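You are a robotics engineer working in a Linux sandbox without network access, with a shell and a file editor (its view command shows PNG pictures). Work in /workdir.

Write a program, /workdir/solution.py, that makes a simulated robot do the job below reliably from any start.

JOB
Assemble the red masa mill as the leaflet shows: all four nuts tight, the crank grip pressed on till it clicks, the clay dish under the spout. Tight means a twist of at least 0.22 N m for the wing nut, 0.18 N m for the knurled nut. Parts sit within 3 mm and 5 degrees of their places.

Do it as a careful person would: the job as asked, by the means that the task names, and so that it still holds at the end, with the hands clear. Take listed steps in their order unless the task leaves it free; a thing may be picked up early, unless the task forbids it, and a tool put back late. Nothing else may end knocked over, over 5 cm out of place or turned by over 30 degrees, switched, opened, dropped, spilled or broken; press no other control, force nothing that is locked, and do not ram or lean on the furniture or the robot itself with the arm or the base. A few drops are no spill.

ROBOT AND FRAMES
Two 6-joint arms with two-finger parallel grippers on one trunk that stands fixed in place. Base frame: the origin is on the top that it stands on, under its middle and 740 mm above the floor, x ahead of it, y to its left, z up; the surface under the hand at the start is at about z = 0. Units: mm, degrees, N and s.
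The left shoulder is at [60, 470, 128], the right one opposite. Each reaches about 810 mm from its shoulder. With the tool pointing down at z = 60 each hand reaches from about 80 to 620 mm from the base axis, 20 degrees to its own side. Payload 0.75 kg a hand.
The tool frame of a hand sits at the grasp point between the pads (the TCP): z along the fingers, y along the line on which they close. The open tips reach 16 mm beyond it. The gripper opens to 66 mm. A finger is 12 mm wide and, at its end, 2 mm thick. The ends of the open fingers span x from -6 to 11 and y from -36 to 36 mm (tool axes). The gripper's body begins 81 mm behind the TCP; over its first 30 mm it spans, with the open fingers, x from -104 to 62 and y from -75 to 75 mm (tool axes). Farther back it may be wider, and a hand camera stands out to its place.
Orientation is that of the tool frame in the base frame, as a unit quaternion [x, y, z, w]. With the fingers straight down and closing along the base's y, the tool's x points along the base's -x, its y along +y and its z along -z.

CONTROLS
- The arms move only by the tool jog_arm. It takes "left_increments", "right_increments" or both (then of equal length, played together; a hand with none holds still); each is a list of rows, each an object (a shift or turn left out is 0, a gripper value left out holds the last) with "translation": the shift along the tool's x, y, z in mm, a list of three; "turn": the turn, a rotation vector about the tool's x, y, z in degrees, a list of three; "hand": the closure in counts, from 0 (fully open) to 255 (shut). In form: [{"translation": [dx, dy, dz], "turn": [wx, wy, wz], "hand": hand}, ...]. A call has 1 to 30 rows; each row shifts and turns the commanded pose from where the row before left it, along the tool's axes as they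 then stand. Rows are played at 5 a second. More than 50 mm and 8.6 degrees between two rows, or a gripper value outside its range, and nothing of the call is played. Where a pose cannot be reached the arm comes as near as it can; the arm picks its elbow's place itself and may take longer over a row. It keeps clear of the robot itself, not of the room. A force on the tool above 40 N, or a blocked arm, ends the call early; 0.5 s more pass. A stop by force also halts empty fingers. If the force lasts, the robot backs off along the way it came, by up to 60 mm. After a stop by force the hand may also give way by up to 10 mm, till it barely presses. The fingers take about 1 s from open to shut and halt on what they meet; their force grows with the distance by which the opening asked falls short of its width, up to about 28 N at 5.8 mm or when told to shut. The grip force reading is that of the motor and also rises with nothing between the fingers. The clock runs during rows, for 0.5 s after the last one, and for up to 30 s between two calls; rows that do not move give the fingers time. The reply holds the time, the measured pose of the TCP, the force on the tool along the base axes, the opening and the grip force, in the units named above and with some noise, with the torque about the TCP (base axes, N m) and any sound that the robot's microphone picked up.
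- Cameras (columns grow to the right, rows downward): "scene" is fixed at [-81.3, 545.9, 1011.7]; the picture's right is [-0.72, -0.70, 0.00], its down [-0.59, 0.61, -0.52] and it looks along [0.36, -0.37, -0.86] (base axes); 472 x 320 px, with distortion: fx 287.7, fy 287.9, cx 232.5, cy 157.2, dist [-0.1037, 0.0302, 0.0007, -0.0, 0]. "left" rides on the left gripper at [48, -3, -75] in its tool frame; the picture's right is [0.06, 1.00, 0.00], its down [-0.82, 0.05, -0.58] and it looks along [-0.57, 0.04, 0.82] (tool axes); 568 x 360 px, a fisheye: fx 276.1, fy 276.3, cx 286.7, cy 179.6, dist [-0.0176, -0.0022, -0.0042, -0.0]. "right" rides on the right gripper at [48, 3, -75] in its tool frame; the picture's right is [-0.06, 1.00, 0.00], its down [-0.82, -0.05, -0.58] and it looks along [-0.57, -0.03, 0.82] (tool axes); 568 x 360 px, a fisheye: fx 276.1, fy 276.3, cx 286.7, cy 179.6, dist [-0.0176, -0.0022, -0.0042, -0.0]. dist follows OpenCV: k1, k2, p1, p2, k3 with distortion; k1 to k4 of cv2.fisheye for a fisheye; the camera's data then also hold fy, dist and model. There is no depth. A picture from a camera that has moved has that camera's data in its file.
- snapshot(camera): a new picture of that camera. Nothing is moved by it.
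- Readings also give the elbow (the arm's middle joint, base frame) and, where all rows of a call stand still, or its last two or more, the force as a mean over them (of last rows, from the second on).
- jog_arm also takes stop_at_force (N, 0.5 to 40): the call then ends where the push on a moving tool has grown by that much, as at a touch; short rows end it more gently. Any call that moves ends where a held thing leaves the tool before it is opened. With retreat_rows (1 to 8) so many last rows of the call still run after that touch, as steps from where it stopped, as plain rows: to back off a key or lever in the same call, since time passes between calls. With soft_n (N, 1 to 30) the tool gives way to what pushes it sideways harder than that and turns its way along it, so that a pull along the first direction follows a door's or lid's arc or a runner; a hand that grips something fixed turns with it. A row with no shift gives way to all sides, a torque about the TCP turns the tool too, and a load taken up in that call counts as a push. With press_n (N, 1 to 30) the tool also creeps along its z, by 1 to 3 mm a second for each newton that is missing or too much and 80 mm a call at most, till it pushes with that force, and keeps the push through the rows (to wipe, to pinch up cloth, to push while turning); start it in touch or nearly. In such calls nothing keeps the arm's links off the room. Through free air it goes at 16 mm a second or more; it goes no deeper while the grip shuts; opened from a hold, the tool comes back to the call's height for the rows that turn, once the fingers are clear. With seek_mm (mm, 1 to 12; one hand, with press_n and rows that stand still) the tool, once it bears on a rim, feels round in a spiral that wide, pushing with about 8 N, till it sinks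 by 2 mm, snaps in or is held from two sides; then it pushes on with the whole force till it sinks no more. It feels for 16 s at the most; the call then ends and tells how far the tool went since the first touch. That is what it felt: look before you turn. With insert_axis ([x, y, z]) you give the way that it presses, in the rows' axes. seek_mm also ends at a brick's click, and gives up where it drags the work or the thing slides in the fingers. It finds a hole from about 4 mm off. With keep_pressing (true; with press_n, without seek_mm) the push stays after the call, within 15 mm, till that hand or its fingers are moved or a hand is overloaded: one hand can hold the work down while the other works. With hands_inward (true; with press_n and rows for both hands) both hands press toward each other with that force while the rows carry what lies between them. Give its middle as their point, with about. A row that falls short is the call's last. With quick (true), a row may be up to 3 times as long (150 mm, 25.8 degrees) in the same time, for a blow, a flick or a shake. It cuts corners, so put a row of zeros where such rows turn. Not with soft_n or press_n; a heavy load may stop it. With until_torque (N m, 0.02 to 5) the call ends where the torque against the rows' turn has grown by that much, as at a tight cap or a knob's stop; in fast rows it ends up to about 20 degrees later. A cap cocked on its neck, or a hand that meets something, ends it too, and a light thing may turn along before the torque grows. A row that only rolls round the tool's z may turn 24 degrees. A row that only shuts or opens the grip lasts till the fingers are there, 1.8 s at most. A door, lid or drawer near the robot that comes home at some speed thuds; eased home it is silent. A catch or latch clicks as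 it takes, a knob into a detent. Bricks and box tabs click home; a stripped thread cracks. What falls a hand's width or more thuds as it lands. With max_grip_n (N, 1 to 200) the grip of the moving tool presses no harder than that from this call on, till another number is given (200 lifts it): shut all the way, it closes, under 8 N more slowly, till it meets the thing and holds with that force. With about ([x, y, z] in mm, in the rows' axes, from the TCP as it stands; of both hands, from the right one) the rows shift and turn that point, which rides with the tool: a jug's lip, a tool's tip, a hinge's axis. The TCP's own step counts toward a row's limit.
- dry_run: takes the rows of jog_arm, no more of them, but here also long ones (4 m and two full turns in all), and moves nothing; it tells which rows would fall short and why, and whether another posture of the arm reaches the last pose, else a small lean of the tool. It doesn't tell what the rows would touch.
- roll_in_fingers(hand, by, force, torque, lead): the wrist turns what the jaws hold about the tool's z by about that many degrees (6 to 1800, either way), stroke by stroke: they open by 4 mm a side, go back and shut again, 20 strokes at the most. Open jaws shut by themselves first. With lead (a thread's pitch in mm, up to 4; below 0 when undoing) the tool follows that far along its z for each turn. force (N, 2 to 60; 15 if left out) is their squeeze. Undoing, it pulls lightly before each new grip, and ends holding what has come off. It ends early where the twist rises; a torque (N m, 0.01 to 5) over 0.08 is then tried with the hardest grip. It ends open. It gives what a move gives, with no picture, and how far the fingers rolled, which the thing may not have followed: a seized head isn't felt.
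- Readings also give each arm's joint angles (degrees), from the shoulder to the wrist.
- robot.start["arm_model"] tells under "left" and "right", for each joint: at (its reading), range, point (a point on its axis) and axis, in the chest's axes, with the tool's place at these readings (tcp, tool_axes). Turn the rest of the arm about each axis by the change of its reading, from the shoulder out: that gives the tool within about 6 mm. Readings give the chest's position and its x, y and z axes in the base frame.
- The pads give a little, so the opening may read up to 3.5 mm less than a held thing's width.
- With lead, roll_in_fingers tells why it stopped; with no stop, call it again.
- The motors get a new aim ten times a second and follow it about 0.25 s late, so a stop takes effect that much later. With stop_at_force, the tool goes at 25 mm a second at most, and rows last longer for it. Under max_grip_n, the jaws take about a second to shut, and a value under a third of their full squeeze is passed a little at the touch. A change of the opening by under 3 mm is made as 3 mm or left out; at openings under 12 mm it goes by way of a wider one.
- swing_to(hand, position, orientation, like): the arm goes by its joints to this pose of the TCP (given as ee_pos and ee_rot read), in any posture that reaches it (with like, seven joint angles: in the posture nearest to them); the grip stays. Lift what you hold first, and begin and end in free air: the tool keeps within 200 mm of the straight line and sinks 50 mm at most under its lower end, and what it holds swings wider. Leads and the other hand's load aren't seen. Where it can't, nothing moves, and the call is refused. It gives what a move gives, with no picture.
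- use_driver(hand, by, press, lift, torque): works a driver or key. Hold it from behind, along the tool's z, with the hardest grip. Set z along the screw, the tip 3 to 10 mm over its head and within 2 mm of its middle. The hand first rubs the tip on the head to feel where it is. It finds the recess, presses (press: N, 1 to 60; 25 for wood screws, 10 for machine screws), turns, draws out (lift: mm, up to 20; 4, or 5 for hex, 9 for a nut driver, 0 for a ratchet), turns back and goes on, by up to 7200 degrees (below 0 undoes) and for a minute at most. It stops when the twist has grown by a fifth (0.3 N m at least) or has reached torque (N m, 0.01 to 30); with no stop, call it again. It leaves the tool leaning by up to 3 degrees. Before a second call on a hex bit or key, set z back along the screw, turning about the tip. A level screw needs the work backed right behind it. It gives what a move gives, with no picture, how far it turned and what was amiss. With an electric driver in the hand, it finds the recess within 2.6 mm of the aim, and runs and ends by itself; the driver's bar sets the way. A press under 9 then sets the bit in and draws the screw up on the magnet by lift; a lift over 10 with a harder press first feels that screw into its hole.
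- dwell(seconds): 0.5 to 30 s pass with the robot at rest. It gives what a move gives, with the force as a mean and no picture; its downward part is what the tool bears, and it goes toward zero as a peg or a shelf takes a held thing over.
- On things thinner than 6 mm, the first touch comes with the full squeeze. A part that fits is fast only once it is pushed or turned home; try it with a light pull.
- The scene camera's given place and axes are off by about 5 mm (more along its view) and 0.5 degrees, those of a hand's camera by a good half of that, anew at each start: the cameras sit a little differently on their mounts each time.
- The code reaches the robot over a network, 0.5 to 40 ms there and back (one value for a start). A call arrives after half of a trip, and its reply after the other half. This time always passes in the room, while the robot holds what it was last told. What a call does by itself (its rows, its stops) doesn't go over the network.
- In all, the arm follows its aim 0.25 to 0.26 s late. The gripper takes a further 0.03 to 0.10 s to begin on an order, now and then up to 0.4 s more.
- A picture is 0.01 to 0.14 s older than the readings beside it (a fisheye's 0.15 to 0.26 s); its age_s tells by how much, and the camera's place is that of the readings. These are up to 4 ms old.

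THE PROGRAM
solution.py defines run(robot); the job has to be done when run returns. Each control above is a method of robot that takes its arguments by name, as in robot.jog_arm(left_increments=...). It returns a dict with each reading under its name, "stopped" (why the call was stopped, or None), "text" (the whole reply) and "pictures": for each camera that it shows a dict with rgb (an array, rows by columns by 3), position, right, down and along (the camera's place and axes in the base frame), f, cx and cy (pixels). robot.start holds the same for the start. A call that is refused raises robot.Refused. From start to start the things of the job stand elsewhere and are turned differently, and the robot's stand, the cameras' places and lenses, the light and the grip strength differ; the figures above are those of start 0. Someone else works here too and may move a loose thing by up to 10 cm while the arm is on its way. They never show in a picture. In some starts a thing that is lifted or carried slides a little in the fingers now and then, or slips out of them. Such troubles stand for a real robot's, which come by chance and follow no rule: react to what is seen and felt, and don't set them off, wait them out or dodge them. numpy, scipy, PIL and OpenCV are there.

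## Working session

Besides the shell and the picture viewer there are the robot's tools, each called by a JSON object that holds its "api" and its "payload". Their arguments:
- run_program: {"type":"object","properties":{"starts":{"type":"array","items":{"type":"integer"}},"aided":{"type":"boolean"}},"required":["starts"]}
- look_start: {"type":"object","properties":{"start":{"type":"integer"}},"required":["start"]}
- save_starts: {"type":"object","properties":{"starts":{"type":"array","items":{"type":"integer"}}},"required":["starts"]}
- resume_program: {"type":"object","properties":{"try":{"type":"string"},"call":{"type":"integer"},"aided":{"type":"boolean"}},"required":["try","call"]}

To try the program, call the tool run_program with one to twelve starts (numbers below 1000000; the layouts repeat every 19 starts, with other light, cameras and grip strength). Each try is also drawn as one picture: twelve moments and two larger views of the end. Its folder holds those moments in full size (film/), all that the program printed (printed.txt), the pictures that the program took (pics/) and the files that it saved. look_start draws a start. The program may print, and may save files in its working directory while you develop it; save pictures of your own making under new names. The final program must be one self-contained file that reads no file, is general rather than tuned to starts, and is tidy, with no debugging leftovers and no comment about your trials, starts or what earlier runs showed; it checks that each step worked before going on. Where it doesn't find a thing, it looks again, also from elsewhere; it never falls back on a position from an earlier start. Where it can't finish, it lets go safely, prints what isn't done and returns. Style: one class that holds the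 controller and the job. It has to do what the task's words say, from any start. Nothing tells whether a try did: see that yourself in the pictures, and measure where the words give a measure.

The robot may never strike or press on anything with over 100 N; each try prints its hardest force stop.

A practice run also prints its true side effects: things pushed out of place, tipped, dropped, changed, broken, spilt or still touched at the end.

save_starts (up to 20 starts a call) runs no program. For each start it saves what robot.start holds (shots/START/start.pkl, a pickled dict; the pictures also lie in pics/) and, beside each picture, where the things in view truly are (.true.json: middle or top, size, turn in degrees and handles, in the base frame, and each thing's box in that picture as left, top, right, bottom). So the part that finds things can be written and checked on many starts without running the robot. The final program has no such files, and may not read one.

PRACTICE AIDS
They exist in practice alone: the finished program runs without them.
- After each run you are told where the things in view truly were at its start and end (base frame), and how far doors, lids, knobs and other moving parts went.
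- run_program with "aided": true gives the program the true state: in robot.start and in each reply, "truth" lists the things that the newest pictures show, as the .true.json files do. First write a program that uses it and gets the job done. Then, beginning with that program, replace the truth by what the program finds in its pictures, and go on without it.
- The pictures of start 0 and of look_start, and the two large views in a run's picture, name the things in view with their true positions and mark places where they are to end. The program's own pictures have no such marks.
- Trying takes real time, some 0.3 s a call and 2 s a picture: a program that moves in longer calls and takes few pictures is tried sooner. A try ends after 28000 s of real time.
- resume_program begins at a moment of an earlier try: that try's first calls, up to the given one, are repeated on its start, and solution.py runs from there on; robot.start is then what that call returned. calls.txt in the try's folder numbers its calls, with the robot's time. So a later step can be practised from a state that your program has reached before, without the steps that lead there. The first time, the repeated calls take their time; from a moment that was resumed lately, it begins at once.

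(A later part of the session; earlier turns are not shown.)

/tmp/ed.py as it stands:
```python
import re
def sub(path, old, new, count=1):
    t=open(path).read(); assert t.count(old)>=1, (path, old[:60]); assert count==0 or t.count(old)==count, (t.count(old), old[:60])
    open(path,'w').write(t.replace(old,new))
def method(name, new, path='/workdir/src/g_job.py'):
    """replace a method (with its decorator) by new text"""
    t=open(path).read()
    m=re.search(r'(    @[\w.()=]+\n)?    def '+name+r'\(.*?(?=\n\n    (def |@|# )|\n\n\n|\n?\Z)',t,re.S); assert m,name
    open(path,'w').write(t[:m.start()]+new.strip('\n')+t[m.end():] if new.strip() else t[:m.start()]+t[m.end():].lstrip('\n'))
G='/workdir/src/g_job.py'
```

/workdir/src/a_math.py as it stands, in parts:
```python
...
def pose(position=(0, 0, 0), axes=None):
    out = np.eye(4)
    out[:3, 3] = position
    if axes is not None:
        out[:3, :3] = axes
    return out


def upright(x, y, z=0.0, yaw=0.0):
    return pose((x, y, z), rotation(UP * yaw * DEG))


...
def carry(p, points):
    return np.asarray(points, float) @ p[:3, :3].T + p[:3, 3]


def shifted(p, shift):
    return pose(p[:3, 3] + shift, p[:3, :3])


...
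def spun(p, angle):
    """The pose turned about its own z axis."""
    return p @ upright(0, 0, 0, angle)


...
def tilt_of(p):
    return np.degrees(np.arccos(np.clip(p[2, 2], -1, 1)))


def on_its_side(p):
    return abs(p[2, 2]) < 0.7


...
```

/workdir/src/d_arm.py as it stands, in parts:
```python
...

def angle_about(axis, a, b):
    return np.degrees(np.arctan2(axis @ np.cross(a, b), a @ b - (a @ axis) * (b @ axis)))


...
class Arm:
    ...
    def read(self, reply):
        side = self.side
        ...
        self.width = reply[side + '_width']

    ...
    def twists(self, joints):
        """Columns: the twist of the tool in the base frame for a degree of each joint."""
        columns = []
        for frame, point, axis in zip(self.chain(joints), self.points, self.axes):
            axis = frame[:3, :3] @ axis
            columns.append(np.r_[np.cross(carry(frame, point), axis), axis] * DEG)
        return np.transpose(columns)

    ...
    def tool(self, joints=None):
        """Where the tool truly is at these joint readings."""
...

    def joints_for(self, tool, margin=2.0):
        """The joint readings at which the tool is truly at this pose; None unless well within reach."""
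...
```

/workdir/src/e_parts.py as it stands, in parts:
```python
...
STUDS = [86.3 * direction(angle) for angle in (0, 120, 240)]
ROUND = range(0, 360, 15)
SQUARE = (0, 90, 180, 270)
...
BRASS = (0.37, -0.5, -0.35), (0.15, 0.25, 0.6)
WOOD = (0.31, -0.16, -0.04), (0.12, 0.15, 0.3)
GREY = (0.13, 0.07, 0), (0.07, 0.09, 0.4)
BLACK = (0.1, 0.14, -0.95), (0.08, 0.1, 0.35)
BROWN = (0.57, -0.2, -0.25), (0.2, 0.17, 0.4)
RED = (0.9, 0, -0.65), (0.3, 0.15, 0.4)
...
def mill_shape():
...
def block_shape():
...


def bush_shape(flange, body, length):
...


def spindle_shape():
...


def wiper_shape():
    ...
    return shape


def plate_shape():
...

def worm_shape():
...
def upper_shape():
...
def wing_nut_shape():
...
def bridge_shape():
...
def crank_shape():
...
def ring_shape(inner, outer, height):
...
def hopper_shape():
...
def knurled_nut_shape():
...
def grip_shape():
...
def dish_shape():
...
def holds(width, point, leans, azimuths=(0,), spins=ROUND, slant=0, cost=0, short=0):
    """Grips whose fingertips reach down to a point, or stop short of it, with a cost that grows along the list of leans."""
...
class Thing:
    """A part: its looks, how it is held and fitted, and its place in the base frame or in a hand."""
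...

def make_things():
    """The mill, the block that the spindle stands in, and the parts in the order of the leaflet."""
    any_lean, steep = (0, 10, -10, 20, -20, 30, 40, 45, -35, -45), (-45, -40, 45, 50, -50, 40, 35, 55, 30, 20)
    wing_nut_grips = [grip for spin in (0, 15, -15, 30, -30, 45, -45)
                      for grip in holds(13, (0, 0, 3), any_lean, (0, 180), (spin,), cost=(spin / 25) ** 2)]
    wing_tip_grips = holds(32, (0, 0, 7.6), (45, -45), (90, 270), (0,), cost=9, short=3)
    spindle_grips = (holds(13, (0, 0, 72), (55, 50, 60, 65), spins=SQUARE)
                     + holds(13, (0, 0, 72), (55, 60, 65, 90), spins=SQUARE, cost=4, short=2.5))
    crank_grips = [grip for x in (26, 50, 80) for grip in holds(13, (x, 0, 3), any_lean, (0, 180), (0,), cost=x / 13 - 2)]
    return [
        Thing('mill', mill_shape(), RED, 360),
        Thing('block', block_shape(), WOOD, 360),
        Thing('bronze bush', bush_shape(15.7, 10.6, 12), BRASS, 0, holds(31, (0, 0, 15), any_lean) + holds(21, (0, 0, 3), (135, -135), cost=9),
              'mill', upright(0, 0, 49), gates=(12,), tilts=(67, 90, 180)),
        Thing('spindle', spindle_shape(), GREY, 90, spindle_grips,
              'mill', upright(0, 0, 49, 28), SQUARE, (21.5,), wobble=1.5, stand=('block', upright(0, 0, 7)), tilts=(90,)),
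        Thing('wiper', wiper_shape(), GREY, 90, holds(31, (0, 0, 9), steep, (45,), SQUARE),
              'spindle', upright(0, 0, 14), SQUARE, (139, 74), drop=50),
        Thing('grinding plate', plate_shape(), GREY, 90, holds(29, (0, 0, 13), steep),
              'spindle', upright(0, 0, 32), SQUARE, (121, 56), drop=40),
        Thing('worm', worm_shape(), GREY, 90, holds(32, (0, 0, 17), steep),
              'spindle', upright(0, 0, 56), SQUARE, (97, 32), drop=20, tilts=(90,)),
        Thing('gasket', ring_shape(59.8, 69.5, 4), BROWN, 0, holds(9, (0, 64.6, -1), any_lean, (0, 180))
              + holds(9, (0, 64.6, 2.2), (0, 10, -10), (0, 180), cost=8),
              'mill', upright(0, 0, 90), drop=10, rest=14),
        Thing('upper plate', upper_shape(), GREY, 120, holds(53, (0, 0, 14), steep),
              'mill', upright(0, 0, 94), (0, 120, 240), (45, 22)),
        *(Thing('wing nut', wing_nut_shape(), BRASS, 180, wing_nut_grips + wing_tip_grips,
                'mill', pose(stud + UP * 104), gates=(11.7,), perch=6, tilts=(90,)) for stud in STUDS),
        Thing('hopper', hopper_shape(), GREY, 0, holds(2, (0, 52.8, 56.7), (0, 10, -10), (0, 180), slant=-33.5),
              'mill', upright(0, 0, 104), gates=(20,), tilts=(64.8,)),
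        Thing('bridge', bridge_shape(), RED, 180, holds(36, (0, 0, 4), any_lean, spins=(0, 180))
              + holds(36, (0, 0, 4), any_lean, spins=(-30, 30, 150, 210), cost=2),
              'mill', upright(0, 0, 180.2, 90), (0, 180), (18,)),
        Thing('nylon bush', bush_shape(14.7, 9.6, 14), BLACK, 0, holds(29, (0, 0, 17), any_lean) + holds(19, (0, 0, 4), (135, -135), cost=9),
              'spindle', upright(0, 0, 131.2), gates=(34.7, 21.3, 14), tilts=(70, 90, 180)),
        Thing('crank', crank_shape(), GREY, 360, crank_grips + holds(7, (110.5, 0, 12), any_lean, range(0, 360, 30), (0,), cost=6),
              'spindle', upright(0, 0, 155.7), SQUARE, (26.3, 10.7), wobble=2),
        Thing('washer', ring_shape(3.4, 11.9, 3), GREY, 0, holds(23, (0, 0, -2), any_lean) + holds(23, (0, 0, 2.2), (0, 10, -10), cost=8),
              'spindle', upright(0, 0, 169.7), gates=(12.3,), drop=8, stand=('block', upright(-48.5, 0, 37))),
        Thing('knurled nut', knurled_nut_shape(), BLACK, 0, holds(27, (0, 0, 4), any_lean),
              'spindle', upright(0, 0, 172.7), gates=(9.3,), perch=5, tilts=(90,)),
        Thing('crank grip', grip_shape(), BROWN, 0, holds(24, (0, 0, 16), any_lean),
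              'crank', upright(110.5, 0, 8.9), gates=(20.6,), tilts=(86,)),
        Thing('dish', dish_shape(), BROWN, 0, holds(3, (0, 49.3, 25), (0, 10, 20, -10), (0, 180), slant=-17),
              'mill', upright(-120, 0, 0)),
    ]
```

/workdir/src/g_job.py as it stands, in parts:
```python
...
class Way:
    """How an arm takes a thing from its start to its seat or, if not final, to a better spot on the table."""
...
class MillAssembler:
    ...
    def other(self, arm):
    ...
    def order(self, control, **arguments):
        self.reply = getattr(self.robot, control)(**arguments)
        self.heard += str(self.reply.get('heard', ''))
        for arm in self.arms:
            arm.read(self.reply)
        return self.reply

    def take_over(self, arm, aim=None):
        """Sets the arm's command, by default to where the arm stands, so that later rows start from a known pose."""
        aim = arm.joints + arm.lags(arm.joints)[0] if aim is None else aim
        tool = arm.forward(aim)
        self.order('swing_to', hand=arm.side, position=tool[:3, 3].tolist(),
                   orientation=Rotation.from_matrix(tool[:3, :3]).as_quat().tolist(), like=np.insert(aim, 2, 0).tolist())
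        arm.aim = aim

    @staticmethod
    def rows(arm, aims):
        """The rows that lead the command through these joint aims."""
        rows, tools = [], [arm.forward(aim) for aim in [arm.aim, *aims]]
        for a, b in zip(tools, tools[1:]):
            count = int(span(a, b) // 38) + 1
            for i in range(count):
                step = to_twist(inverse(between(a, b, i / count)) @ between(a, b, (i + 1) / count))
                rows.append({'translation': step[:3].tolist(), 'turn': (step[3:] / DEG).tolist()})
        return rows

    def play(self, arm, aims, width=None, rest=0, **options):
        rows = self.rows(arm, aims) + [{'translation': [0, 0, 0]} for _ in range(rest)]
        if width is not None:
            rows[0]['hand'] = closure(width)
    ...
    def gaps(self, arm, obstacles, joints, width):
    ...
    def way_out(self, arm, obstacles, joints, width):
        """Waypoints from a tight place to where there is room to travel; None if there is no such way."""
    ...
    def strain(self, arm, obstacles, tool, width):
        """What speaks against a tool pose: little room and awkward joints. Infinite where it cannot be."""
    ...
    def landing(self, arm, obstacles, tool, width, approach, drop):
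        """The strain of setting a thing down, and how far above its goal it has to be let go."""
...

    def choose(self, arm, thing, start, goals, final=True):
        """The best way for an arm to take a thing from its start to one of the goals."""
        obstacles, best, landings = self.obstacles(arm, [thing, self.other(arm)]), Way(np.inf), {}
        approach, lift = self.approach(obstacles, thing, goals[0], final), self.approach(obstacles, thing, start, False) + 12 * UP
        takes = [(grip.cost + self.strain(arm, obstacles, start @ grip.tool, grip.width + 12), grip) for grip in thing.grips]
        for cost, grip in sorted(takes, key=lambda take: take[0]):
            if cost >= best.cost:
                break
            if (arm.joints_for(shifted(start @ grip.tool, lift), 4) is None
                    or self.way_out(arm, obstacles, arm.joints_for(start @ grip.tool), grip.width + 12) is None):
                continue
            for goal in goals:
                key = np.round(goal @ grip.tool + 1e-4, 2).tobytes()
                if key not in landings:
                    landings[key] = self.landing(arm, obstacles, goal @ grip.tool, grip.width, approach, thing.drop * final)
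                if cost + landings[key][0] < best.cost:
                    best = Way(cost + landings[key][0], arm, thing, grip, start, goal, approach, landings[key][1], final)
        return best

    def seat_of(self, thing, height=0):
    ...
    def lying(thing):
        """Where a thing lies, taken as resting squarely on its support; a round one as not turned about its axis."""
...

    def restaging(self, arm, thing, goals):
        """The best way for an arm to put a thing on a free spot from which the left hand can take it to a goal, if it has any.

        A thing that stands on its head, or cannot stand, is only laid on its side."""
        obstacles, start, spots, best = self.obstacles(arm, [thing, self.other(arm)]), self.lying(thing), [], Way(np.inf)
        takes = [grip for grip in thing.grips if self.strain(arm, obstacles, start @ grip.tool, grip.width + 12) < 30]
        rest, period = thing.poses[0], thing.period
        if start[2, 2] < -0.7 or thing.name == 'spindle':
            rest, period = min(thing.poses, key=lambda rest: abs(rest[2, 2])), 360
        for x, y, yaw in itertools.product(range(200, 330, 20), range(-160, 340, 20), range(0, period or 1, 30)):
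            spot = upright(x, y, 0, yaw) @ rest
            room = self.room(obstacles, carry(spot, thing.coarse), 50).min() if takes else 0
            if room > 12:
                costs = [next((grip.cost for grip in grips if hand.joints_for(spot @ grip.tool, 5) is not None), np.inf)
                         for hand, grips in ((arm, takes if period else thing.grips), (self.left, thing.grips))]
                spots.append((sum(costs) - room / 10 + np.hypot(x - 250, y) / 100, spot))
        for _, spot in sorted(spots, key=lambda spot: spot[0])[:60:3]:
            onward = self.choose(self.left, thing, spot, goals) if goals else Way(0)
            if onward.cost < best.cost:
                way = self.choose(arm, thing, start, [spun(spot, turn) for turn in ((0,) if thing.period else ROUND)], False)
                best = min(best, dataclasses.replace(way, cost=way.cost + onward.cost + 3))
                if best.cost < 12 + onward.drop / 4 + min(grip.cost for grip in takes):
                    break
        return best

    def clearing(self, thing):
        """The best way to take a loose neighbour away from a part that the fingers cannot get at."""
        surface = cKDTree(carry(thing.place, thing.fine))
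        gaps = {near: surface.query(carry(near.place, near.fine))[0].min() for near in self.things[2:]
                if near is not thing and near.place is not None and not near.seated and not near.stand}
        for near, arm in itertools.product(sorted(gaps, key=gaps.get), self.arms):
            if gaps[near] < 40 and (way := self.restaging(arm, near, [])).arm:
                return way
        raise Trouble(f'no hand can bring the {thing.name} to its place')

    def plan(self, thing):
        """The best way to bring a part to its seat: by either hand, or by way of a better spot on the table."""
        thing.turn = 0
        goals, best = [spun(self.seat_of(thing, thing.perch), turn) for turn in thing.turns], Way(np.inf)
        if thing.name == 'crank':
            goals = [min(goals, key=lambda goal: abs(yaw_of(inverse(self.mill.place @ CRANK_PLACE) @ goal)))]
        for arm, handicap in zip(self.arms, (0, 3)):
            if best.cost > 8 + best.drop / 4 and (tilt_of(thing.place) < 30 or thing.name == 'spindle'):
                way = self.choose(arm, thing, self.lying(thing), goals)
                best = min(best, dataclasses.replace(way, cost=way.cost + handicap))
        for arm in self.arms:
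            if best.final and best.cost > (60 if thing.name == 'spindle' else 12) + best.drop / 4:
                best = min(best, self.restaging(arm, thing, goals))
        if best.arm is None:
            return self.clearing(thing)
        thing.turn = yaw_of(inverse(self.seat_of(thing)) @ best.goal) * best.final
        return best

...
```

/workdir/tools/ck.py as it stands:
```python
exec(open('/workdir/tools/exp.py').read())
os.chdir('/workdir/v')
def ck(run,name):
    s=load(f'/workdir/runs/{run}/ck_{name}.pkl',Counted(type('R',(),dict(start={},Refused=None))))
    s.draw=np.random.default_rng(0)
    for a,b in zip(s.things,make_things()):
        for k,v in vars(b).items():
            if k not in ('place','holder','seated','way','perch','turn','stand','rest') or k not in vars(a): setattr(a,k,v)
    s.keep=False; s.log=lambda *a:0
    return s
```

```bash
cd /workdir; cat > /tmp/e3.py <<'E'
exec(open('/workdir/tools/ed.py').read())
P='/workdir/src/e_parts.py'
t=open(P).read(); i=t.index('def make_things():')
t=t[:i]+'''def make_things():
    """The mill, the block that the spindle stands in, and the parts in the order of the leaflet.

    The costly grips are for parts that have fallen on the table."""
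    any_lean, steep = (0, 10, -10, 20, -20, 30, 40, 45, -35, -45), (-45, -40, 45, 50, -50, 40, 35, 55, 30, 20)
    sideways, from_below = (90, -90, 65, -65), (135, -135, 160, -160)
    bronze_grips = holds(31, (0, 0, 15), any_lean) + holds(31, (0, 0, 12), sideways, cost=9) + holds(21, (0, 0, 3), from_below, cost=9)
    nylon_grips = holds(29, (0, 0, 17), any_lean) + holds(29, (0, 0, 14), sideways, cost=9) + holds(19, (0, 0, 4), from_below, cost=9)
    spindle_grips = (holds(13, (0, 0, 72), (55, 50, 60, 65), spins=SQUARE)
                     + holds(13, (0, 0, 72), (55, 60, 65, 90, -90), spins=SQUARE, cost=4, short=2.5))
    worm_grips = holds(32, (0, 0, 17), steep) + holds(32, (0, 0, 12), sideways, cost=9)
    gasket_grips = holds(9, (0, 64.6, -1), any_lean, (0, 180)) + holds(9, (0, 64.6, 2.2), any_lean, (0, 180), cost=3)
    wing_nut_grips = [grip for spin in (0, 15, -15, 30, -30, 45, -45)
                      for grip in holds(13, (0, 0, 3), any_lean, (0, 180), (spin,), cost=(spin / 25) ** 2)]
    wing_nut_grips += holds(32, (0, 0, 8), (45, -45, *sideways), (90, 270), (0,), cost=9, short=2.5)
    hopper_grips = holds(2, (0, 52.8, 56.7), (0, 10, -10), (0, 180), slant=-33.5)
    hopper_grips += holds(2, (0, 52.8, 56.7), (30, -30, 50, -50), (0, 180), slant=-33.5, cost=9)
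    crank_grips = [grip for x in (26, 50, 80) for grip in holds(13, (x, 0, 3), any_lean, (0, 180), (0,), cost=x / 13 - 2)]
    crank_grips += holds(7, (110.5, 0, 12), any_lean, range(0, 360, 30), (0,), cost=6)
    bridge_grips = holds(36, (0, 0, 4), any_lean, spins=(0, 180)) + holds(36, (0, 0, 4), any_lean, spins=(-30, 30, 150, 210), cost=2)
    return [
        Thing('mill', mill_shape(), RED, 360),
        Thing('block', block_shape(), WOOD, 360),
        Thing('bronze bush', bush_shape(15.7, 10.6, 12), BRASS, 0, bronze_grips,
              'mill', upright(0, 0, 49), gates=(12,), tilts=(67, 90, 180)),
        Thing('spindle', spindle_shape(), GREY, 90, spindle_grips,
              'mill', upright(0, 0, 49, 28), SQUARE, (21.5,), wobble=1.5, stand=('block', upright(0, 0, 7)), tilts=(90,)),
        Thing('wiper', wiper_shape(), GREY, 90, holds(31, (0, 0, 9), steep, (45,), SQUARE),
              'spindle', upright(0, 0, 14), SQUARE, (139, 74), drop=50),
        Thing('grinding plate', plate_shape(), GREY, 90, holds(29, (0, 0, 13), steep),
              'spindle', upright(0, 0, 32), SQUARE, (121, 56), drop=40),
        Thing('worm', worm_shape(), GREY, 90, worm_grips,
              'spindle', upright(0, 0, 56), SQUARE, (97, 32), drop=20, tilts=(90,)),
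        Thing('gasket', ring_shape(59.8, 69.5, 4), BROWN, 0, gasket_grips,
              'mill', upright(0, 0, 90), drop=10, rest=14),
        Thing('upper plate', upper_shape(), GREY, 120, holds(53, (0, 0, 14), steep),
              'mill', upright(0, 0, 94), (0, 120, 240), (45, 22)),
        *(Thing('wing nut', wing_nut_shape(), BRASS, 180, wing_nut_grips,
                'mill', pose(stud + UP * 104), gates=(11.7,), perch=6, tilts=(90,)) for stud in STUDS),
        Thing('hopper', hopper_shape(), GREY, 0, hopper_grips,
              'mill', upright(0, 0, 104), gates=(20,), tilts=(64.8,)),
        Thing('bridge', bridge_shape(), RED, 180, bridge_grips,
              'mill', upright(0, 0, 180.2, 90), (0, 180), (18,)),
        Thing('nylon bush', bush_shape(14.7, 9.6, 14), BLACK, 0, nylon_grips,
              'spindle', upright(0, 0, 131.2), gates=(34.7, 21.3, 14), tilts=(70, 90, 180)),
        Thing('crank', crank_shape(), GREY, 360, crank_grips,
              'spindle', upright(0, 0, 155.7), SQUARE, (26.3, 10.7), wobble=2),
        Thing('washer', ring_shape(3.4, 11.9, 3), GREY, 0, holds(23, (0, 0, -2), any_lean) + holds(23, (0, 0, 2.2), any_lean, cost=3),
              'spindle', upright(0, 0, 169.7), gates=(12.3,), drop=8, stand=('block', upright(-48.5, 0, 37))),
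        Thing('knurled nut', knurled_nut_shape(), BLACK, 0, holds(27, (0, 0, 4), any_lean) + holds(27, (0, 0, 2), sideways, cost=9),
              'spindle', upright(0, 0, 172.7), gates=(9.3,), perch=5, tilts=(90,)),
        Thing('crank grip', grip_shape(), BROWN, 0, holds(24, (0, 0, 16), any_lean) + holds(24, (0, 0, 16), sideways, cost=9),
              'crank', upright(110.5, 0, 8.9), gates=(20.6,), tilts=(86,)),
        Thing('dish', dish_shape(), BROWN, 0, holds(3, (0, 49.3, 25), (0, 10, 20, -10), (0, 180), slant=-17),
              'mill', upright(-120, 0, 0)),
    ]
'''
open(P,'w').write(t)
method('restaging','''
    def restaging(self, arm, thing, rest, goals, least=12):
        """The best way for an arm to put a thing in a resting pose on a free spot, from which the left hand can go on with it.

        From there it has to get to one of the goals, if any are given; from its side, only on to its feet."""
        obstacles, start, spots, best = self.obstacles(arm, [thing, self.other(arm)]), self.lying(thing), [], Way(np.inf)
        takes = [grip for grip in thing.grips if self.strain(arm, obstacles, start @ grip.tool, grip.width + 12) < 30]
        period = 360 if on_its_side(rest) else thing.period
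        for x, y, yaw in itertools.product(range(200, 330, 20), range(-160, 340, 20), range(0, period or 1, 30)):
            spot = pose((x, y, 0)) @ upright(0, 0, 0, yaw) @ shifted(rest, -carry(rest, thing.coarse).mean(0) * (1, 1, 0))
            room = self.room(obstacles, carry(spot, thing.coarse), 50).min() if takes else 0
            if room > least:
                costs = [next((grip.cost for grip in grips if hand.joints_for(spot @ grip.tool, 5) is not None), np.inf)
                         for hand, grips in ((arm, takes if thing.period else thing.grips), (self.left, thing.grips))]
                spots.append((sum(costs) - room / 10 + np.hypot(x - 250, y) / 100, spot))
        for _, spot in sorted(spots, key=lambda spot: spot[0])[:60:3]:
            if on_its_side(rest) and thing.name != 'spindle':
                onward = self.choose(self.left, thing, spot, [upright(*spot[:2, 3], 0, turn) for turn in ROUND], False)
            else:
                onward = self.choose(self.left, thing, spot, goals) if goals else Way(0)
            if onward.cost < best.cost:
                way = self.choose(arm, thing, start, [spun(spot, turn) for turn in ((0,) if thing.period else ROUND)], False)
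                best = min(best, dataclasses.replace(way, cost=way.cost + onward.cost + 3))
                if best.cost < 12 + onward.drop / 4 + min(grip.cost for grip in takes) + 10 * on_its_side(rest):
                    break
        return best
''')
sub(G,"if gaps[near] < 40 and (way := self.restaging(arm, near, [])).arm:","if gaps[near] < 25 and (way := self.restaging(arm, near, near.poses[0], [], 26)).arm:")
sub(G,"""        for arm in self.arms:
            if best.final and best.cost > (60 if thing.name == 'spindle' else 12) + best.drop / 4:
                best = min(best, self.restaging(arm, thing, goals))
""","""        for arm in self.arms:
            if best.final and best.cost > 12 + best.drop / 4 and thing.name != 'spindle':
                best = min(best, self.restaging(arm, thing, thing.poses[0], goals))
        for arm in self.arms:
            if best.arm is None and tilt_of(thing.place) > 30:
                best = self.restaging(arm, thing, min(thing.poses, key=lambda rest: abs(rest[2, 2])), goals)
""")
E
python3 /tmp/e3.py; sed -i 's/spot = pose((x, y, 0)) @ upright(0, 0, 0, yaw) @ shifted/spot = upright(x, y, 0, yaw) @ shifted/' src/g_job.py
(timeout 500 python3 tools/p3.py spindle,washer,gasket 8 > /tmp/a.txt 2>&1 & timeout 500 python3 tools/p3.py "wing nut,hopper,worm" 8 > /tmp/b.txt 2>&1; wait); cat /tmp/a.txt /tmp/b.txt
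```

```text
spindle [290.  75.] -97 r 12 [-35@83>55@28] 0s
spindle [ 288. -245.] 142 NONE 0s
spindle [208. 201.] -119 l 20 [0@61>0@150] stage [159.  46.] | l 8 [-30@150>60@28] 2s
spindle [234. 174.] 47 l 7 [-35@-133>55@28] 0s
spindle [ 235. -114.] 12 CLEAR worm l 9 [20@-79>20@-120] stage [240.  20.] | r 18 [0@12>0@90] stage [ 280. -213.] | l 9 [-30@-90>60@28] 5s
spindle [509.  19.] 16 NONE 0s
spindle [469.  11.] -99 r 19 [-25@81>65@28] 0s
spindle [264. 412.] -177 NONE 3s
washer [364. 387.] 0 l 7 [10@15>10@-47] 3s
washer [504. -41.] 0 r 13 [40@75>40@58] 83s
washer [465.  24.] 0 NONE 5s
washer [209. 255.] 0 l 7 [10@-30>10@-75] 2s
washer [306. 278.] 0 l 7 [10@0>10@-47] 2s
washer [ 345. -160.] 0 l 10 [40@-75>40@-47] 4s
washer [265. -74.] 0 l 7 [10@-75>11@-33] 1s
washer [290.  75.] 0 l 14 [40@60>40@-62] 176s
gasket [209. 255.] 0 l 9 [-20@105>-20@60] 12s
gasket [213. 104.] 0 l 9 [-20@135>-20@61] 10s
gasket [220. 180.] 0 l 9 [-20@120>-20@60] 11s
gasket [247. 299.] 0 l 9 [-20@120>-20@60] 13s
gasket [208. 201.] 0 l 9 [-20@120>-20@60] 13s
gasket [279. 265.] 0 l 9 [-20@105>-20@61] 12s
gasket [234. 174.] 0 l 9 [-20@105>-20@60] 10s
gasket [264. 412.] 0 l 9 [-20@135>-20@60] 7s
wing nut [364. 387.] -38 l 21 [-45@142>45@-90] stage [240. 120.] | l 2 [10@0>10@-45] 14s
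wing nut [209. 255.] 104 l 31 [0@-76>0@-90] stage [240. 149.] | l 21 [45@-90>-45@60] stage [260. 260.] | l 2 [10@-30>10@-44] 90s
wing nut [306. 278.] 19 l 21 [-45@-161>45@-90] stage [240. 140.] | l 2 [10@0>10@-45] 13s
wing nut [ 345. -160.] 55 r 56 [-25@-125>65@30] stage [ 320. -120.] | l 4 [20@-60>20@-30] 19s
wing nut [265. -74.] -180 l 32 [0@0>0@-90] stage [200.  69.] | l 23 [45@-90>-45@-90] stage [300. 260.] | l 2 [10@0>10@-45] 99s
wing nut [290.  75.] -97 CLEAR knurled nut l 6 [10@30>10@-30] stage [259.  -0.] | NONE 5s
wing nut [508. 236.] 105 l 21 [45@-75>-45@-90] stage [240. 140.] | l 2 [10@0>10@-45] 11s
wing nut [ 289. -142.] -101 r 27 [45@79>-45@-60] stage [ 300. -140.] | l 8 [30@-105>30@-90] 22s
hopper [364. 387.] -38 l 4 [-38@169>33@-105] stage [220. -40.] | l 1 [33@-105>34@-60] 5s
hopper [209. 255.] 104 l 7 [69@-112>33@-105] stage [200. -20.] | l 1 [33@-105>34@-59] 5s
hopper [306. 278.] 19 l 4 [-45@-127>33@-120] stage [200. -20.] | l 1 [33@-120>34@-60] 4s
hopper [265. -74.] -180 r 15 [9@-31>-58@155] stage [200. -40.] | l 1 [33@-105>34@-60] 3s
hopper [213. 104.] 75 l 6 [31@-105>33@-90] stage [220. -40.] | l 1 [33@-105>34@-60] 4s
hopper [220. 180.] -143 l 18 [-31@105>-58@-95] stage [200. -20.] | l 1 [33@-105>34@-59] 3s
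hopper [247. 299.] 156 l 15 [-21@-26>44@-89] stage [200. -20.] | l 1 [33@-120>34@-60] 3s
hopper [430. 310.] 11 l 5 [-45@-135>33@-105] stage [200. -40.] | l 1 [33@-105>34@-60] 4s
worm [209. 255.] 104 l 20 [0@-76>0@-150] stage [206. 132.] | l 12 [-42@-133>50@-105] stage [260. 180.] | l 2 [-45@-120>-45@-2] 102s
worm [306. 278.] 19 l 11 [45@-161>-45@-90] stage [200. 120.] | l 2 [-45@-120>-45@-2] 14s
worm [508. 236.] 105 l 11 [45@-75>-45@-90] stage [220.  80.] | l 4 [-45@-90>-45@25] 6s
worm [ 289. -142.] -101 r 9 [47@94>-45@-105] stage [ 260. -140.] | l 3 [-40@-105>-40@13] 4s
```

```bash
cd /workdir; cat > /tmp/e4.py <<'E'
exec(open('/workdir/tools/ed.py').read())
P='/workdir/src/e_parts.py'
sub(P,"""                     + holds(13, (0, 0, 72), (55, 60, 65, 90, -90), spins=SQUARE, cost=4, short=2.5))""",
"""                     + holds(13, (0, 0, 72), (55, 60, 65, 90, -90), spins=SQUARE, cost=4, short=2.5)
                     + holds(13, (0, 0, 45), sideways, spins=SQUARE, cost=9, short=2.5))""")
sub(G,'''    def choose(self, arm, thing, start, goals, final=True):
        """The best way for an arm to take a thing from its start to one of the goals."""
        obstacles, best, landings = self.obstacles(arm, [thing, self.other(arm)]), Way(np.inf), {}''',
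'''    def choose(self, arm, thing, start, goals, final, limit):
        """The best way, if any costs less than a limit, for an arm to take a thing from its start to one of the goals."""
        obstacles, best, landings = self.obstacles(arm, [thing, self.other(arm)]), Way(limit), {}''')
sub(G,"""        takes = [(grip.cost + self.strain(arm, obstacles, start @ grip.tool, grip.width + 12), grip) for grip in thing.grips]
""","""        takes = [(grip.cost + self.strain(arm, obstacles, start @ grip.tool, grip.width + 12), grip)
                 for grip in thing.grips if grip.cost < limit]
""")
method('restaging','''
    def restaging(self, arm, thing, rest, goals, best):
        """A better way, if there is one, by which an arm first puts a thing in a resting pose on a free spot.

        From there the left hand has to get it to one of the goals, or from its side to its feet. With no goals it stays."""
        obstacles, start, spots = self.obstacles(arm, [thing, self.other(arm)]), self.lying(thing), []
        takes = [grip for grip in thing.grips if self.strain(arm, obstacles, start @ grip.tool, grip.width + 12) < 30]
        centred = shifted(rest, -carry(rest, thing.coarse).mean(0) * (1, 1, 0))
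        yaws = range(0, 360 if on_its_side(rest) else thing.period or 1, 30) if takes else ()
        for x, y, yaw in itertools.product(range(200, 330, 20), range(-160, 340, 20), yaws):
            spot = upright(x, y, 0, yaw) @ centred
            room = self.room(obstacles, carry(spot, thing.coarse), 50).min()
            if room > (12 if goals else CROWDED):
                costs = [next((grip.cost for grip in grips if hand.joints_for(spot @ grip.tool, 5) is not None), np.inf)
                         for hand, grips in ((arm, takes if thing.period else thing.grips), (self.left, thing.grips))]
                spots.append((sum(costs) - room / 10 + np.hypot(x - 250, y) / 100, spot))
        for _, spot in sorted(spots, key=lambda spot: spot[0])[:60:3]:
            way = self.choose(arm, thing, start, [spun(spot, turn) for turn in ((0,) if thing.period else ROUND)], False, best.cost - 4)
            if way.arm and goals:
                final = thing.name == 'spindle' or not on_its_side(rest)
                ends = goals if final else [upright(*spot[:2, 3], 0, turn) for turn in ROUND]
                onward = self.choose(self.left, thing, spot, ends, final, best.cost - way.cost - 3)
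                way = dataclasses.replace(way, cost=way.cost + onward.cost + 3) if onward.arm else onward
            if way.arm:
                best = way
                if best.cost < 12 + thing.drop / 4 + min(grip.cost for grip in takes) + 10 * on_its_side(rest):
                    break
        return best
''')
sub(G,"if gaps[near] < 25 and (way := self.restaging(arm, near, near.poses[0], [], 26)).arm:","if gaps[near] < CROWDED and (way := self.restaging(arm, near, near.poses[0], [], Way(np.inf))).arm:")
sub(G,"FAINT = ","CROWDED = 25.0    # a neighbour that is nearer than this may be in the fingers' way\nFAINT = ")
sub(G,"""                way = self.choose(arm, thing, self.lying(thing), goals)
                best = min(best, dataclasses.replace(way, cost=way.cost + handicap))""","""                way = self.choose(arm, thing, self.lying(thing), goals, True, np.inf)
                best = min(best, dataclasses.replace(way, cost=way.cost + handicap))""")
sub(G,"best = min(best, self.restaging(arm, thing, thing.poses[0], goals))","best = self.restaging(arm, thing, thing.poses[0], goals, best)")
sub(G,"key=lambda rest: abs(rest[2, 2])), goals)","key=lambda rest: abs(rest[2, 2])), goals, best)")
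E
python3 /tmp/e4.py
(timeout 500 python3 tools/p3.py "washer,bronze bush,knurled nut" 6 > /tmp/a.txt 2>&1 & timeout 500 python3 tools/p3.py "wing nut,worm,crank grip,nylon bush" 5 > /tmp/b.txt 2>&1; wait); cat /tmp/a.txt /tmp/b.txt
```

```text
washer [364. 387.] 0 l 7 [10@15>10@-47] 3s
washer [504. -41.] 0 r 13 [40@75>40@58] 39s
washer [465.  24.] 0 NONE 4s
washer [209. 255.] 0 l 7 [10@-30>10@-75] 2s
washer [306. 278.] 0 l 7 [10@0>10@-47] 2s
washer [ 345. -160.] 0 l 10 [40@-75>40@-47] 4s
bronze bush [504. -41.] 62 r 21 [23@62>0@90] stage [ 200. -151.] | l 11 [47@-105>-45@45] stage [280. 240.] | l 1 [0@-60>0@-30] 129s
bronze bush [209. 255.] 104 l 31 [-2@-76>65@-90] stage [200.  40.] | l 2 [10@-90>10@-14] 24s
bronze bush [306. 278.] 19 l 8 [-38@-173>30@-60] stage [260. -40.] | l 2 [0@-30>0@-30] 6s
bronze bush [ 345. -160.] 55 r 9 [-29@-145>40@105] stage [240.  40.] | l 1 [0@-120>0@-30] 17s
bronze bush [265. -74.] -180 l 23 [-14@-79>65@60] stage [300. 280.] | l 1 [0@-15>0@-30] 19s
bronze bush [290.  75.] -97 l 24 [-29@63>40@30] stage [320. 240.] | l 1 [0@-75>0@-29] 37s
knurled nut [364. 387.] -38 l 13 [55@142>-35@105] stage [239.  40.] | l 2 [10@-30>10@-47] 11s
knurled nut [504. -41.] 62 NONE 1s
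wing nut [364. 387.] -38 l 21 [-45@142>45@-90] stage [240. 120.] | l 2 [10@0>10@-45] 11s
wing nut [209. 255.] 104 l 31 [0@-76>0@-90] stage [240. 149.] | l 21 [45@-90>-45@60] stage [260. 260.] | l 2 [10@-30>10@-44] 60s
wing nut [306. 278.] 19 l 21 [-45@-161>45@-90] stage [240. 140.] | l 2 [10@0>10@-45] 8s
wing nut [ 345. -160.] 55 r 56 [-25@-125>65@30] stage [ 320. -120.] | l 4 [20@-60>20@-30] 6s
wing nut [265. -74.] -180 l 32 [0@0>0@-90] stage [200.  69.] | l 23 [45@-90>-45@-90] stage [300. 260.] | l 2 [10@0>10@-45] 74s
worm [209. 255.] 104 l 34 [0@104>0@-60] stage [212. 154.] | l 25 [42@103>-50@-15] stage [300. 200.] | l 2 [-40@30>-40@-2] 90s
worm [306. 278.] 19 l 13 [45@-161>-45@-90] stage [200.  80.] | l 3 [-45@-105>-45@13] 8s
worm [508. 236.] 105 l 11 [45@-75>-45@-90] stage [220.  80.] | l 4 [-45@-90>-45@25] 8s
worm [ 289. -142.] -101 r 9 [47@94>-45@-105] stage [ 260. -140.] | l 3 [-40@-105>-40@13] 5s
worm [ 365. -172.] 134 r 29 [15@44>15@-0] stage [ 280. -136.] | l 12 [45@-90>-45@-90] stage [ 280. -120.] | l 3 [45@-105>45@13] 57s
crank grip [364. 387.] -38 l 13 [-46@142>40@-90] stage [240. -40.] | l 4 [30@-90>29@-48] 11s
crank grip [504. -41.] 62 NONE 1s
```

```bash
cd /workdir; cat > /tmp/e5.py <<'E'
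exec(open('/workdir/tools/ed.py').read())
sub(G,"""            if (arm.joints_for(shifted(start @ grip.tool, lift), 4) is None
                    or self.way_out(arm, obstacles, arm.joints_for(start @ grip.tool), grip.width + 12) is None):
                continue
            for goal in goals:
                key = np.round(goal @ grip.tool + 1e-4, 2).tobytes()
                if key not in landings:
                    landings[key] = self.landing(arm, obstacles, goal @ grip.tool, grip.width, approach, thing.drop * final)
                if cost + landings[key][0] < best.cost:
                    best = Way(cost + landings[key][0], arm, thing, grip, start, goal, approach, landings[key][1], final)
        return best
""","""            if arm.joints_for(shifted(start @ grip.tool, lift), 4) is None:
                continue
            way = best
            for goal in goals:
                key = np.round(goal @ grip.tool + 1e-4, 2).tobytes()
                if key not in landings:
                    landings[key] = self.landing(arm, obstacles, goal @ grip.tool, grip.width, approach, thing.drop * final)
                way = min(way, Way(cost + landings[key][0], arm, thing, grip, start, goal, approach, landings[key][1], final))
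            if way is not best and self.way_out(arm, obstacles, arm.joints_for(start @ grip.tool), grip.width + 12) is not None:
                best = way
        return best
""")
E
python3 /tmp/e5.py
(timeout 300 python3 tools/p3.py "knurled nut,bronze bush" 3 > /tmp/a.txt 2>&1 & timeout 300 python3 tools/p3.py "crank grip,worm" 3 > /tmp/b.txt 2>&1; wait); cat /tmp/a.txt /tmp/b.txt
```

```text
knurled nut [364. 387.] -38 l 13 [55@142>-35@105] stage [239.  40.] | l 2 [10@-30>10@-47] 10s
knurled nut [504. -41.] 62 NONE 1s
knurled nut [209. 255.] 104 l 27 [0@-76>0@-90] stage [241. -47.] | l 15 [45@-90>-45@105] stage [199.  80.] | l 2 [10@-75>10@-48] 213s
crank grip [364. 387.] -38 l 13 [-46@142>40@-90] stage [240. -40.] | l 4 [30@-90>29@-48] 8s
crank grip [504. -41.] 62 NONE 1s
crank grip [209. 255.] 104 l 24 [-4@104>-16@165] stage [200. -43.] | l 17 [-46@-90>40@-105] stage [240. -80.] | l 4 [30@-90>30@-62] 237s
```

```bash
cd /workdir; cat > /tmp/d.py <<'E'
exec(open('/workdir/tools/ck.py').read())
import cProfile,pstats
s=ck('058_start17','27'); th=s.things[18]; th.place=upright(209,255,0,194)@th.poses[1]
oc=s.choose
def ch(*a):
    t=time.time(); w=oc(*a); print(a[0].side[0],a[4],'%.0f'%a[5],'->%.0f'%w.cost,bool(w.arm),'%.1fs'%(time.time()-t),end=' | ',flush=True); return w
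s.choose=ch
import signal
def stop(*a): raise KeyboardInterrupt
signal.signal(signal.SIGALRM,stop); signal.alarm(100)
pr=cProfile.Profile()
try: pr.runcall(MillAssembler.plan,s,th)
except KeyboardInterrupt: pass
print(); pstats.Stats(pr).sort_stats('cumtime').print_stats(14)
E
python3 /tmp/d.py | cut -c1-1500 | grep -v "^$" | sed -e 's#/workdir/src/##'
```

```text
l False inf ->inf False 0.4s | l False inf ->inf False 0.3s | l False inf ->inf False 0.3s | l False inf ->inf False 0.3s | l False inf ->inf False 0.5s | l False inf ->inf False 0.6s | l False inf ->inf False 0.6s | l False inf ->inf False 0.6s | l False inf ->inf False 0.5s | l False inf ->inf False 0.4s | l False inf ->inf False 0.5s | l False inf ->inf False 0.5s | l False inf ->inf False 0.5s | l False inf ->inf False 0.5s | l False inf ->inf False 0.4s | l False inf ->inf False 0.4s | l False inf ->inf False 0.4s | l False inf ->inf False 0.6s | l False inf ->inf False 0.5s | l False inf ->inf False 0.5s | 
         76395072 function calls (76395064 primitive calls) in 100.000 seconds
   Ordered by: cumulative time
   List reduced from 181 to 14 due to restriction <14>
   ncalls  tottime  percall  cumtime  percall filename:lineno(function)
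        1    0.000    0.000  100.000  100.000 g_job.py:612(plan)
        3    0.066    0.022   99.998   33.333 g_job.py:574(restaging)
   230851    2.143    0.000   94.380    0.000 d_arm.py:142(joints_for)
     3495    0.842    0.000   89.452    0.026 g_job.py:586(<genexpr>)
     1791    0.005    0.000   89.447    0.050 {built-in method builtins.next}
   230851   12.207    0.000   88.446    0.000 d_arm.py:117(solve)
   775094    7.751    0.000   55.659    0.000 d_arm.py:16(angle_about)
       20    0.003    0.000    9.271    0.464 /tmp/d.py:5(ch)
       20    0.079    0.004    9.266    0.463 g_job.py:538(choose)
   664385    1.020    0.000    9.196    0.000 a_math.py:20(rotation)
     7937    0.025    0.000    8.822    0.001 g_job.py:510(strain)
```

```bash
cd /workdir; cat > /tmp/e6.py <<'E'
exec(open('/workdir/tools/ed.py').read())
A='/workdir/src/d_arm.py'
sub(A,"""def angle_about(axis, a, b):
    return np.degrees(np.arctan2(axis @ np.cross(a, b), a @ b - (a @ axis) * (b @ axis)))""",
"""def cross(a, b):
    (ax, ay, az), (bx, by, bz) = a.tolist(), b.tolist()
    return np.array([ay * bz - az * by, az * bx - ax * bz, ax * by - ay * bx])


def angle_about(axis, a, b):
    return np.degrees(np.arctan2(axis @ cross(a, b), a @ b - (a @ axis) * (b @ axis)))""")
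sub(A,"columns.append(np.r_[np.cross(carry(frame, point), axis), axis] * DEG)\n        return np.transpose(columns)","columns.append([*cross(carry(frame, point), axis), *axis])\n        return np.transpose(columns) * DEG")
sub(G,"""        yaws = range(0, 360 if on_its_side(rest) else thing.period or 1, 30) if takes else ()
        for x, y, yaw in itertools.product(range(200, 330, 20), range(-160, 340, 20), yaws):""",
"""        period, step = (360, 40) if on_its_side(rest) else (thing.period, 20)
        for x, y, yaw in itertools.product(range(200, 330, step), range(-160, 340, step), range(0, period or 1, 30) if takes else ()):""")
sub(G,"""                costs = [next((grip.cost for grip in grips if hand.joints_for(spot @ grip.tool, 5) is not None), np.inf)
                         for hand, grips in ((arm, takes if thing.period else thing.grips), (self.left, thing.grips))]
                spots.append((sum(costs) - room / 10 + np.hypot(x - 250, y) / 100, spot))
""","""                cost = self.ease(arm, takes if thing.period else thing.grips, spot) + self.ease(self.left, thing.grips, spot)
                spots.append((cost - room / 10 + np.hypot(x - 250, y) / 100, spot))
""")
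sub(G,"    def restaging(",'''    @staticmethod
    def ease(arm, grips, spot):
        """The cost of the first grip from above that an arm can reach on a thing at a spot."""
        return next((grip.cost for grip in grips
                     if spot[2] @ grip.tool[:, 2] < -0.4 and arm.joints_for(spot @ grip.tool, 5) is not None), np.inf)

    def restaging(''')
E
python3 /tmp/e6.py
(timeout 300 python3 tools/p3.py "knurled nut,bronze bush" 3 > /tmp/a.txt 2>&1 & timeout 300 python3 tools/p3.py "crank grip,worm" 3 > /tmp/b.txt 2>&1; wait); cat /tmp/a.txt /tmp/b.txt
```

```text
knurled nut [364. 387.] -38 l 13 [55@142>-35@105] stage [239.  40.] | l 2 [10@-30>10@-47] 7s
knurled nut [504. -41.] 62 NONE 1s
knurled nut [209. 255.] 104 l 25 [0@-76>15@150] stage [197. -46.] | l 15 [47@-105>-45@105] stage [199.  80.] | l 2 [10@-75>10@-48] 37s
bronze bush [504. -41.] 62 r 22 [23@62>0@90] stage [ 240. -131.] | l 12 [47@-105>-45@45] stage [280. 240.] | l 1 [0@-60>0@-30] 30s
bronze bush [209. 255.] 104 l 31 [-2@-76>65@-90] stage [200.  40.] | l 2 [10@-90>10@-14] 16s
bronze bush [306. 278.] 19 l 8 [-38@-173>30@-60] stage [260. -40.] | l 2 [0@-30>0@-30] 6s
crank grip [364. 387.] -38 l 13 [-46@142>40@-90] stage [240. -40.] | l 4 [30@-90>29@-48] 7s
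crank grip [504. -41.] 62 NONE 1s
crank grip [209. 255.] 104 l 21 [-4@104>-16@135] stage [189. -21.] | l 13 [41@-120>-45@105] stage [220. 100.] | l 4 [30@-105>30@-62] 28s
worm [209. 255.] 104 l 20 [15@14>15@-0] stage [240. 104.] | l 10 [-45@-90>45@-90] stage [ 280. -120.] | l 3 [45@-105>45@13] 23s
worm [306. 278.] 19 l 13 [45@-161>-45@-90] stage [200.  80.] | l 3 [-45@-105>-45@13] 4s
worm [508. 236.] 105 l 11 [45@-75>-45@-90] stage [220.  80.] | l 4 [-45@-90>-45@25] 6s
```

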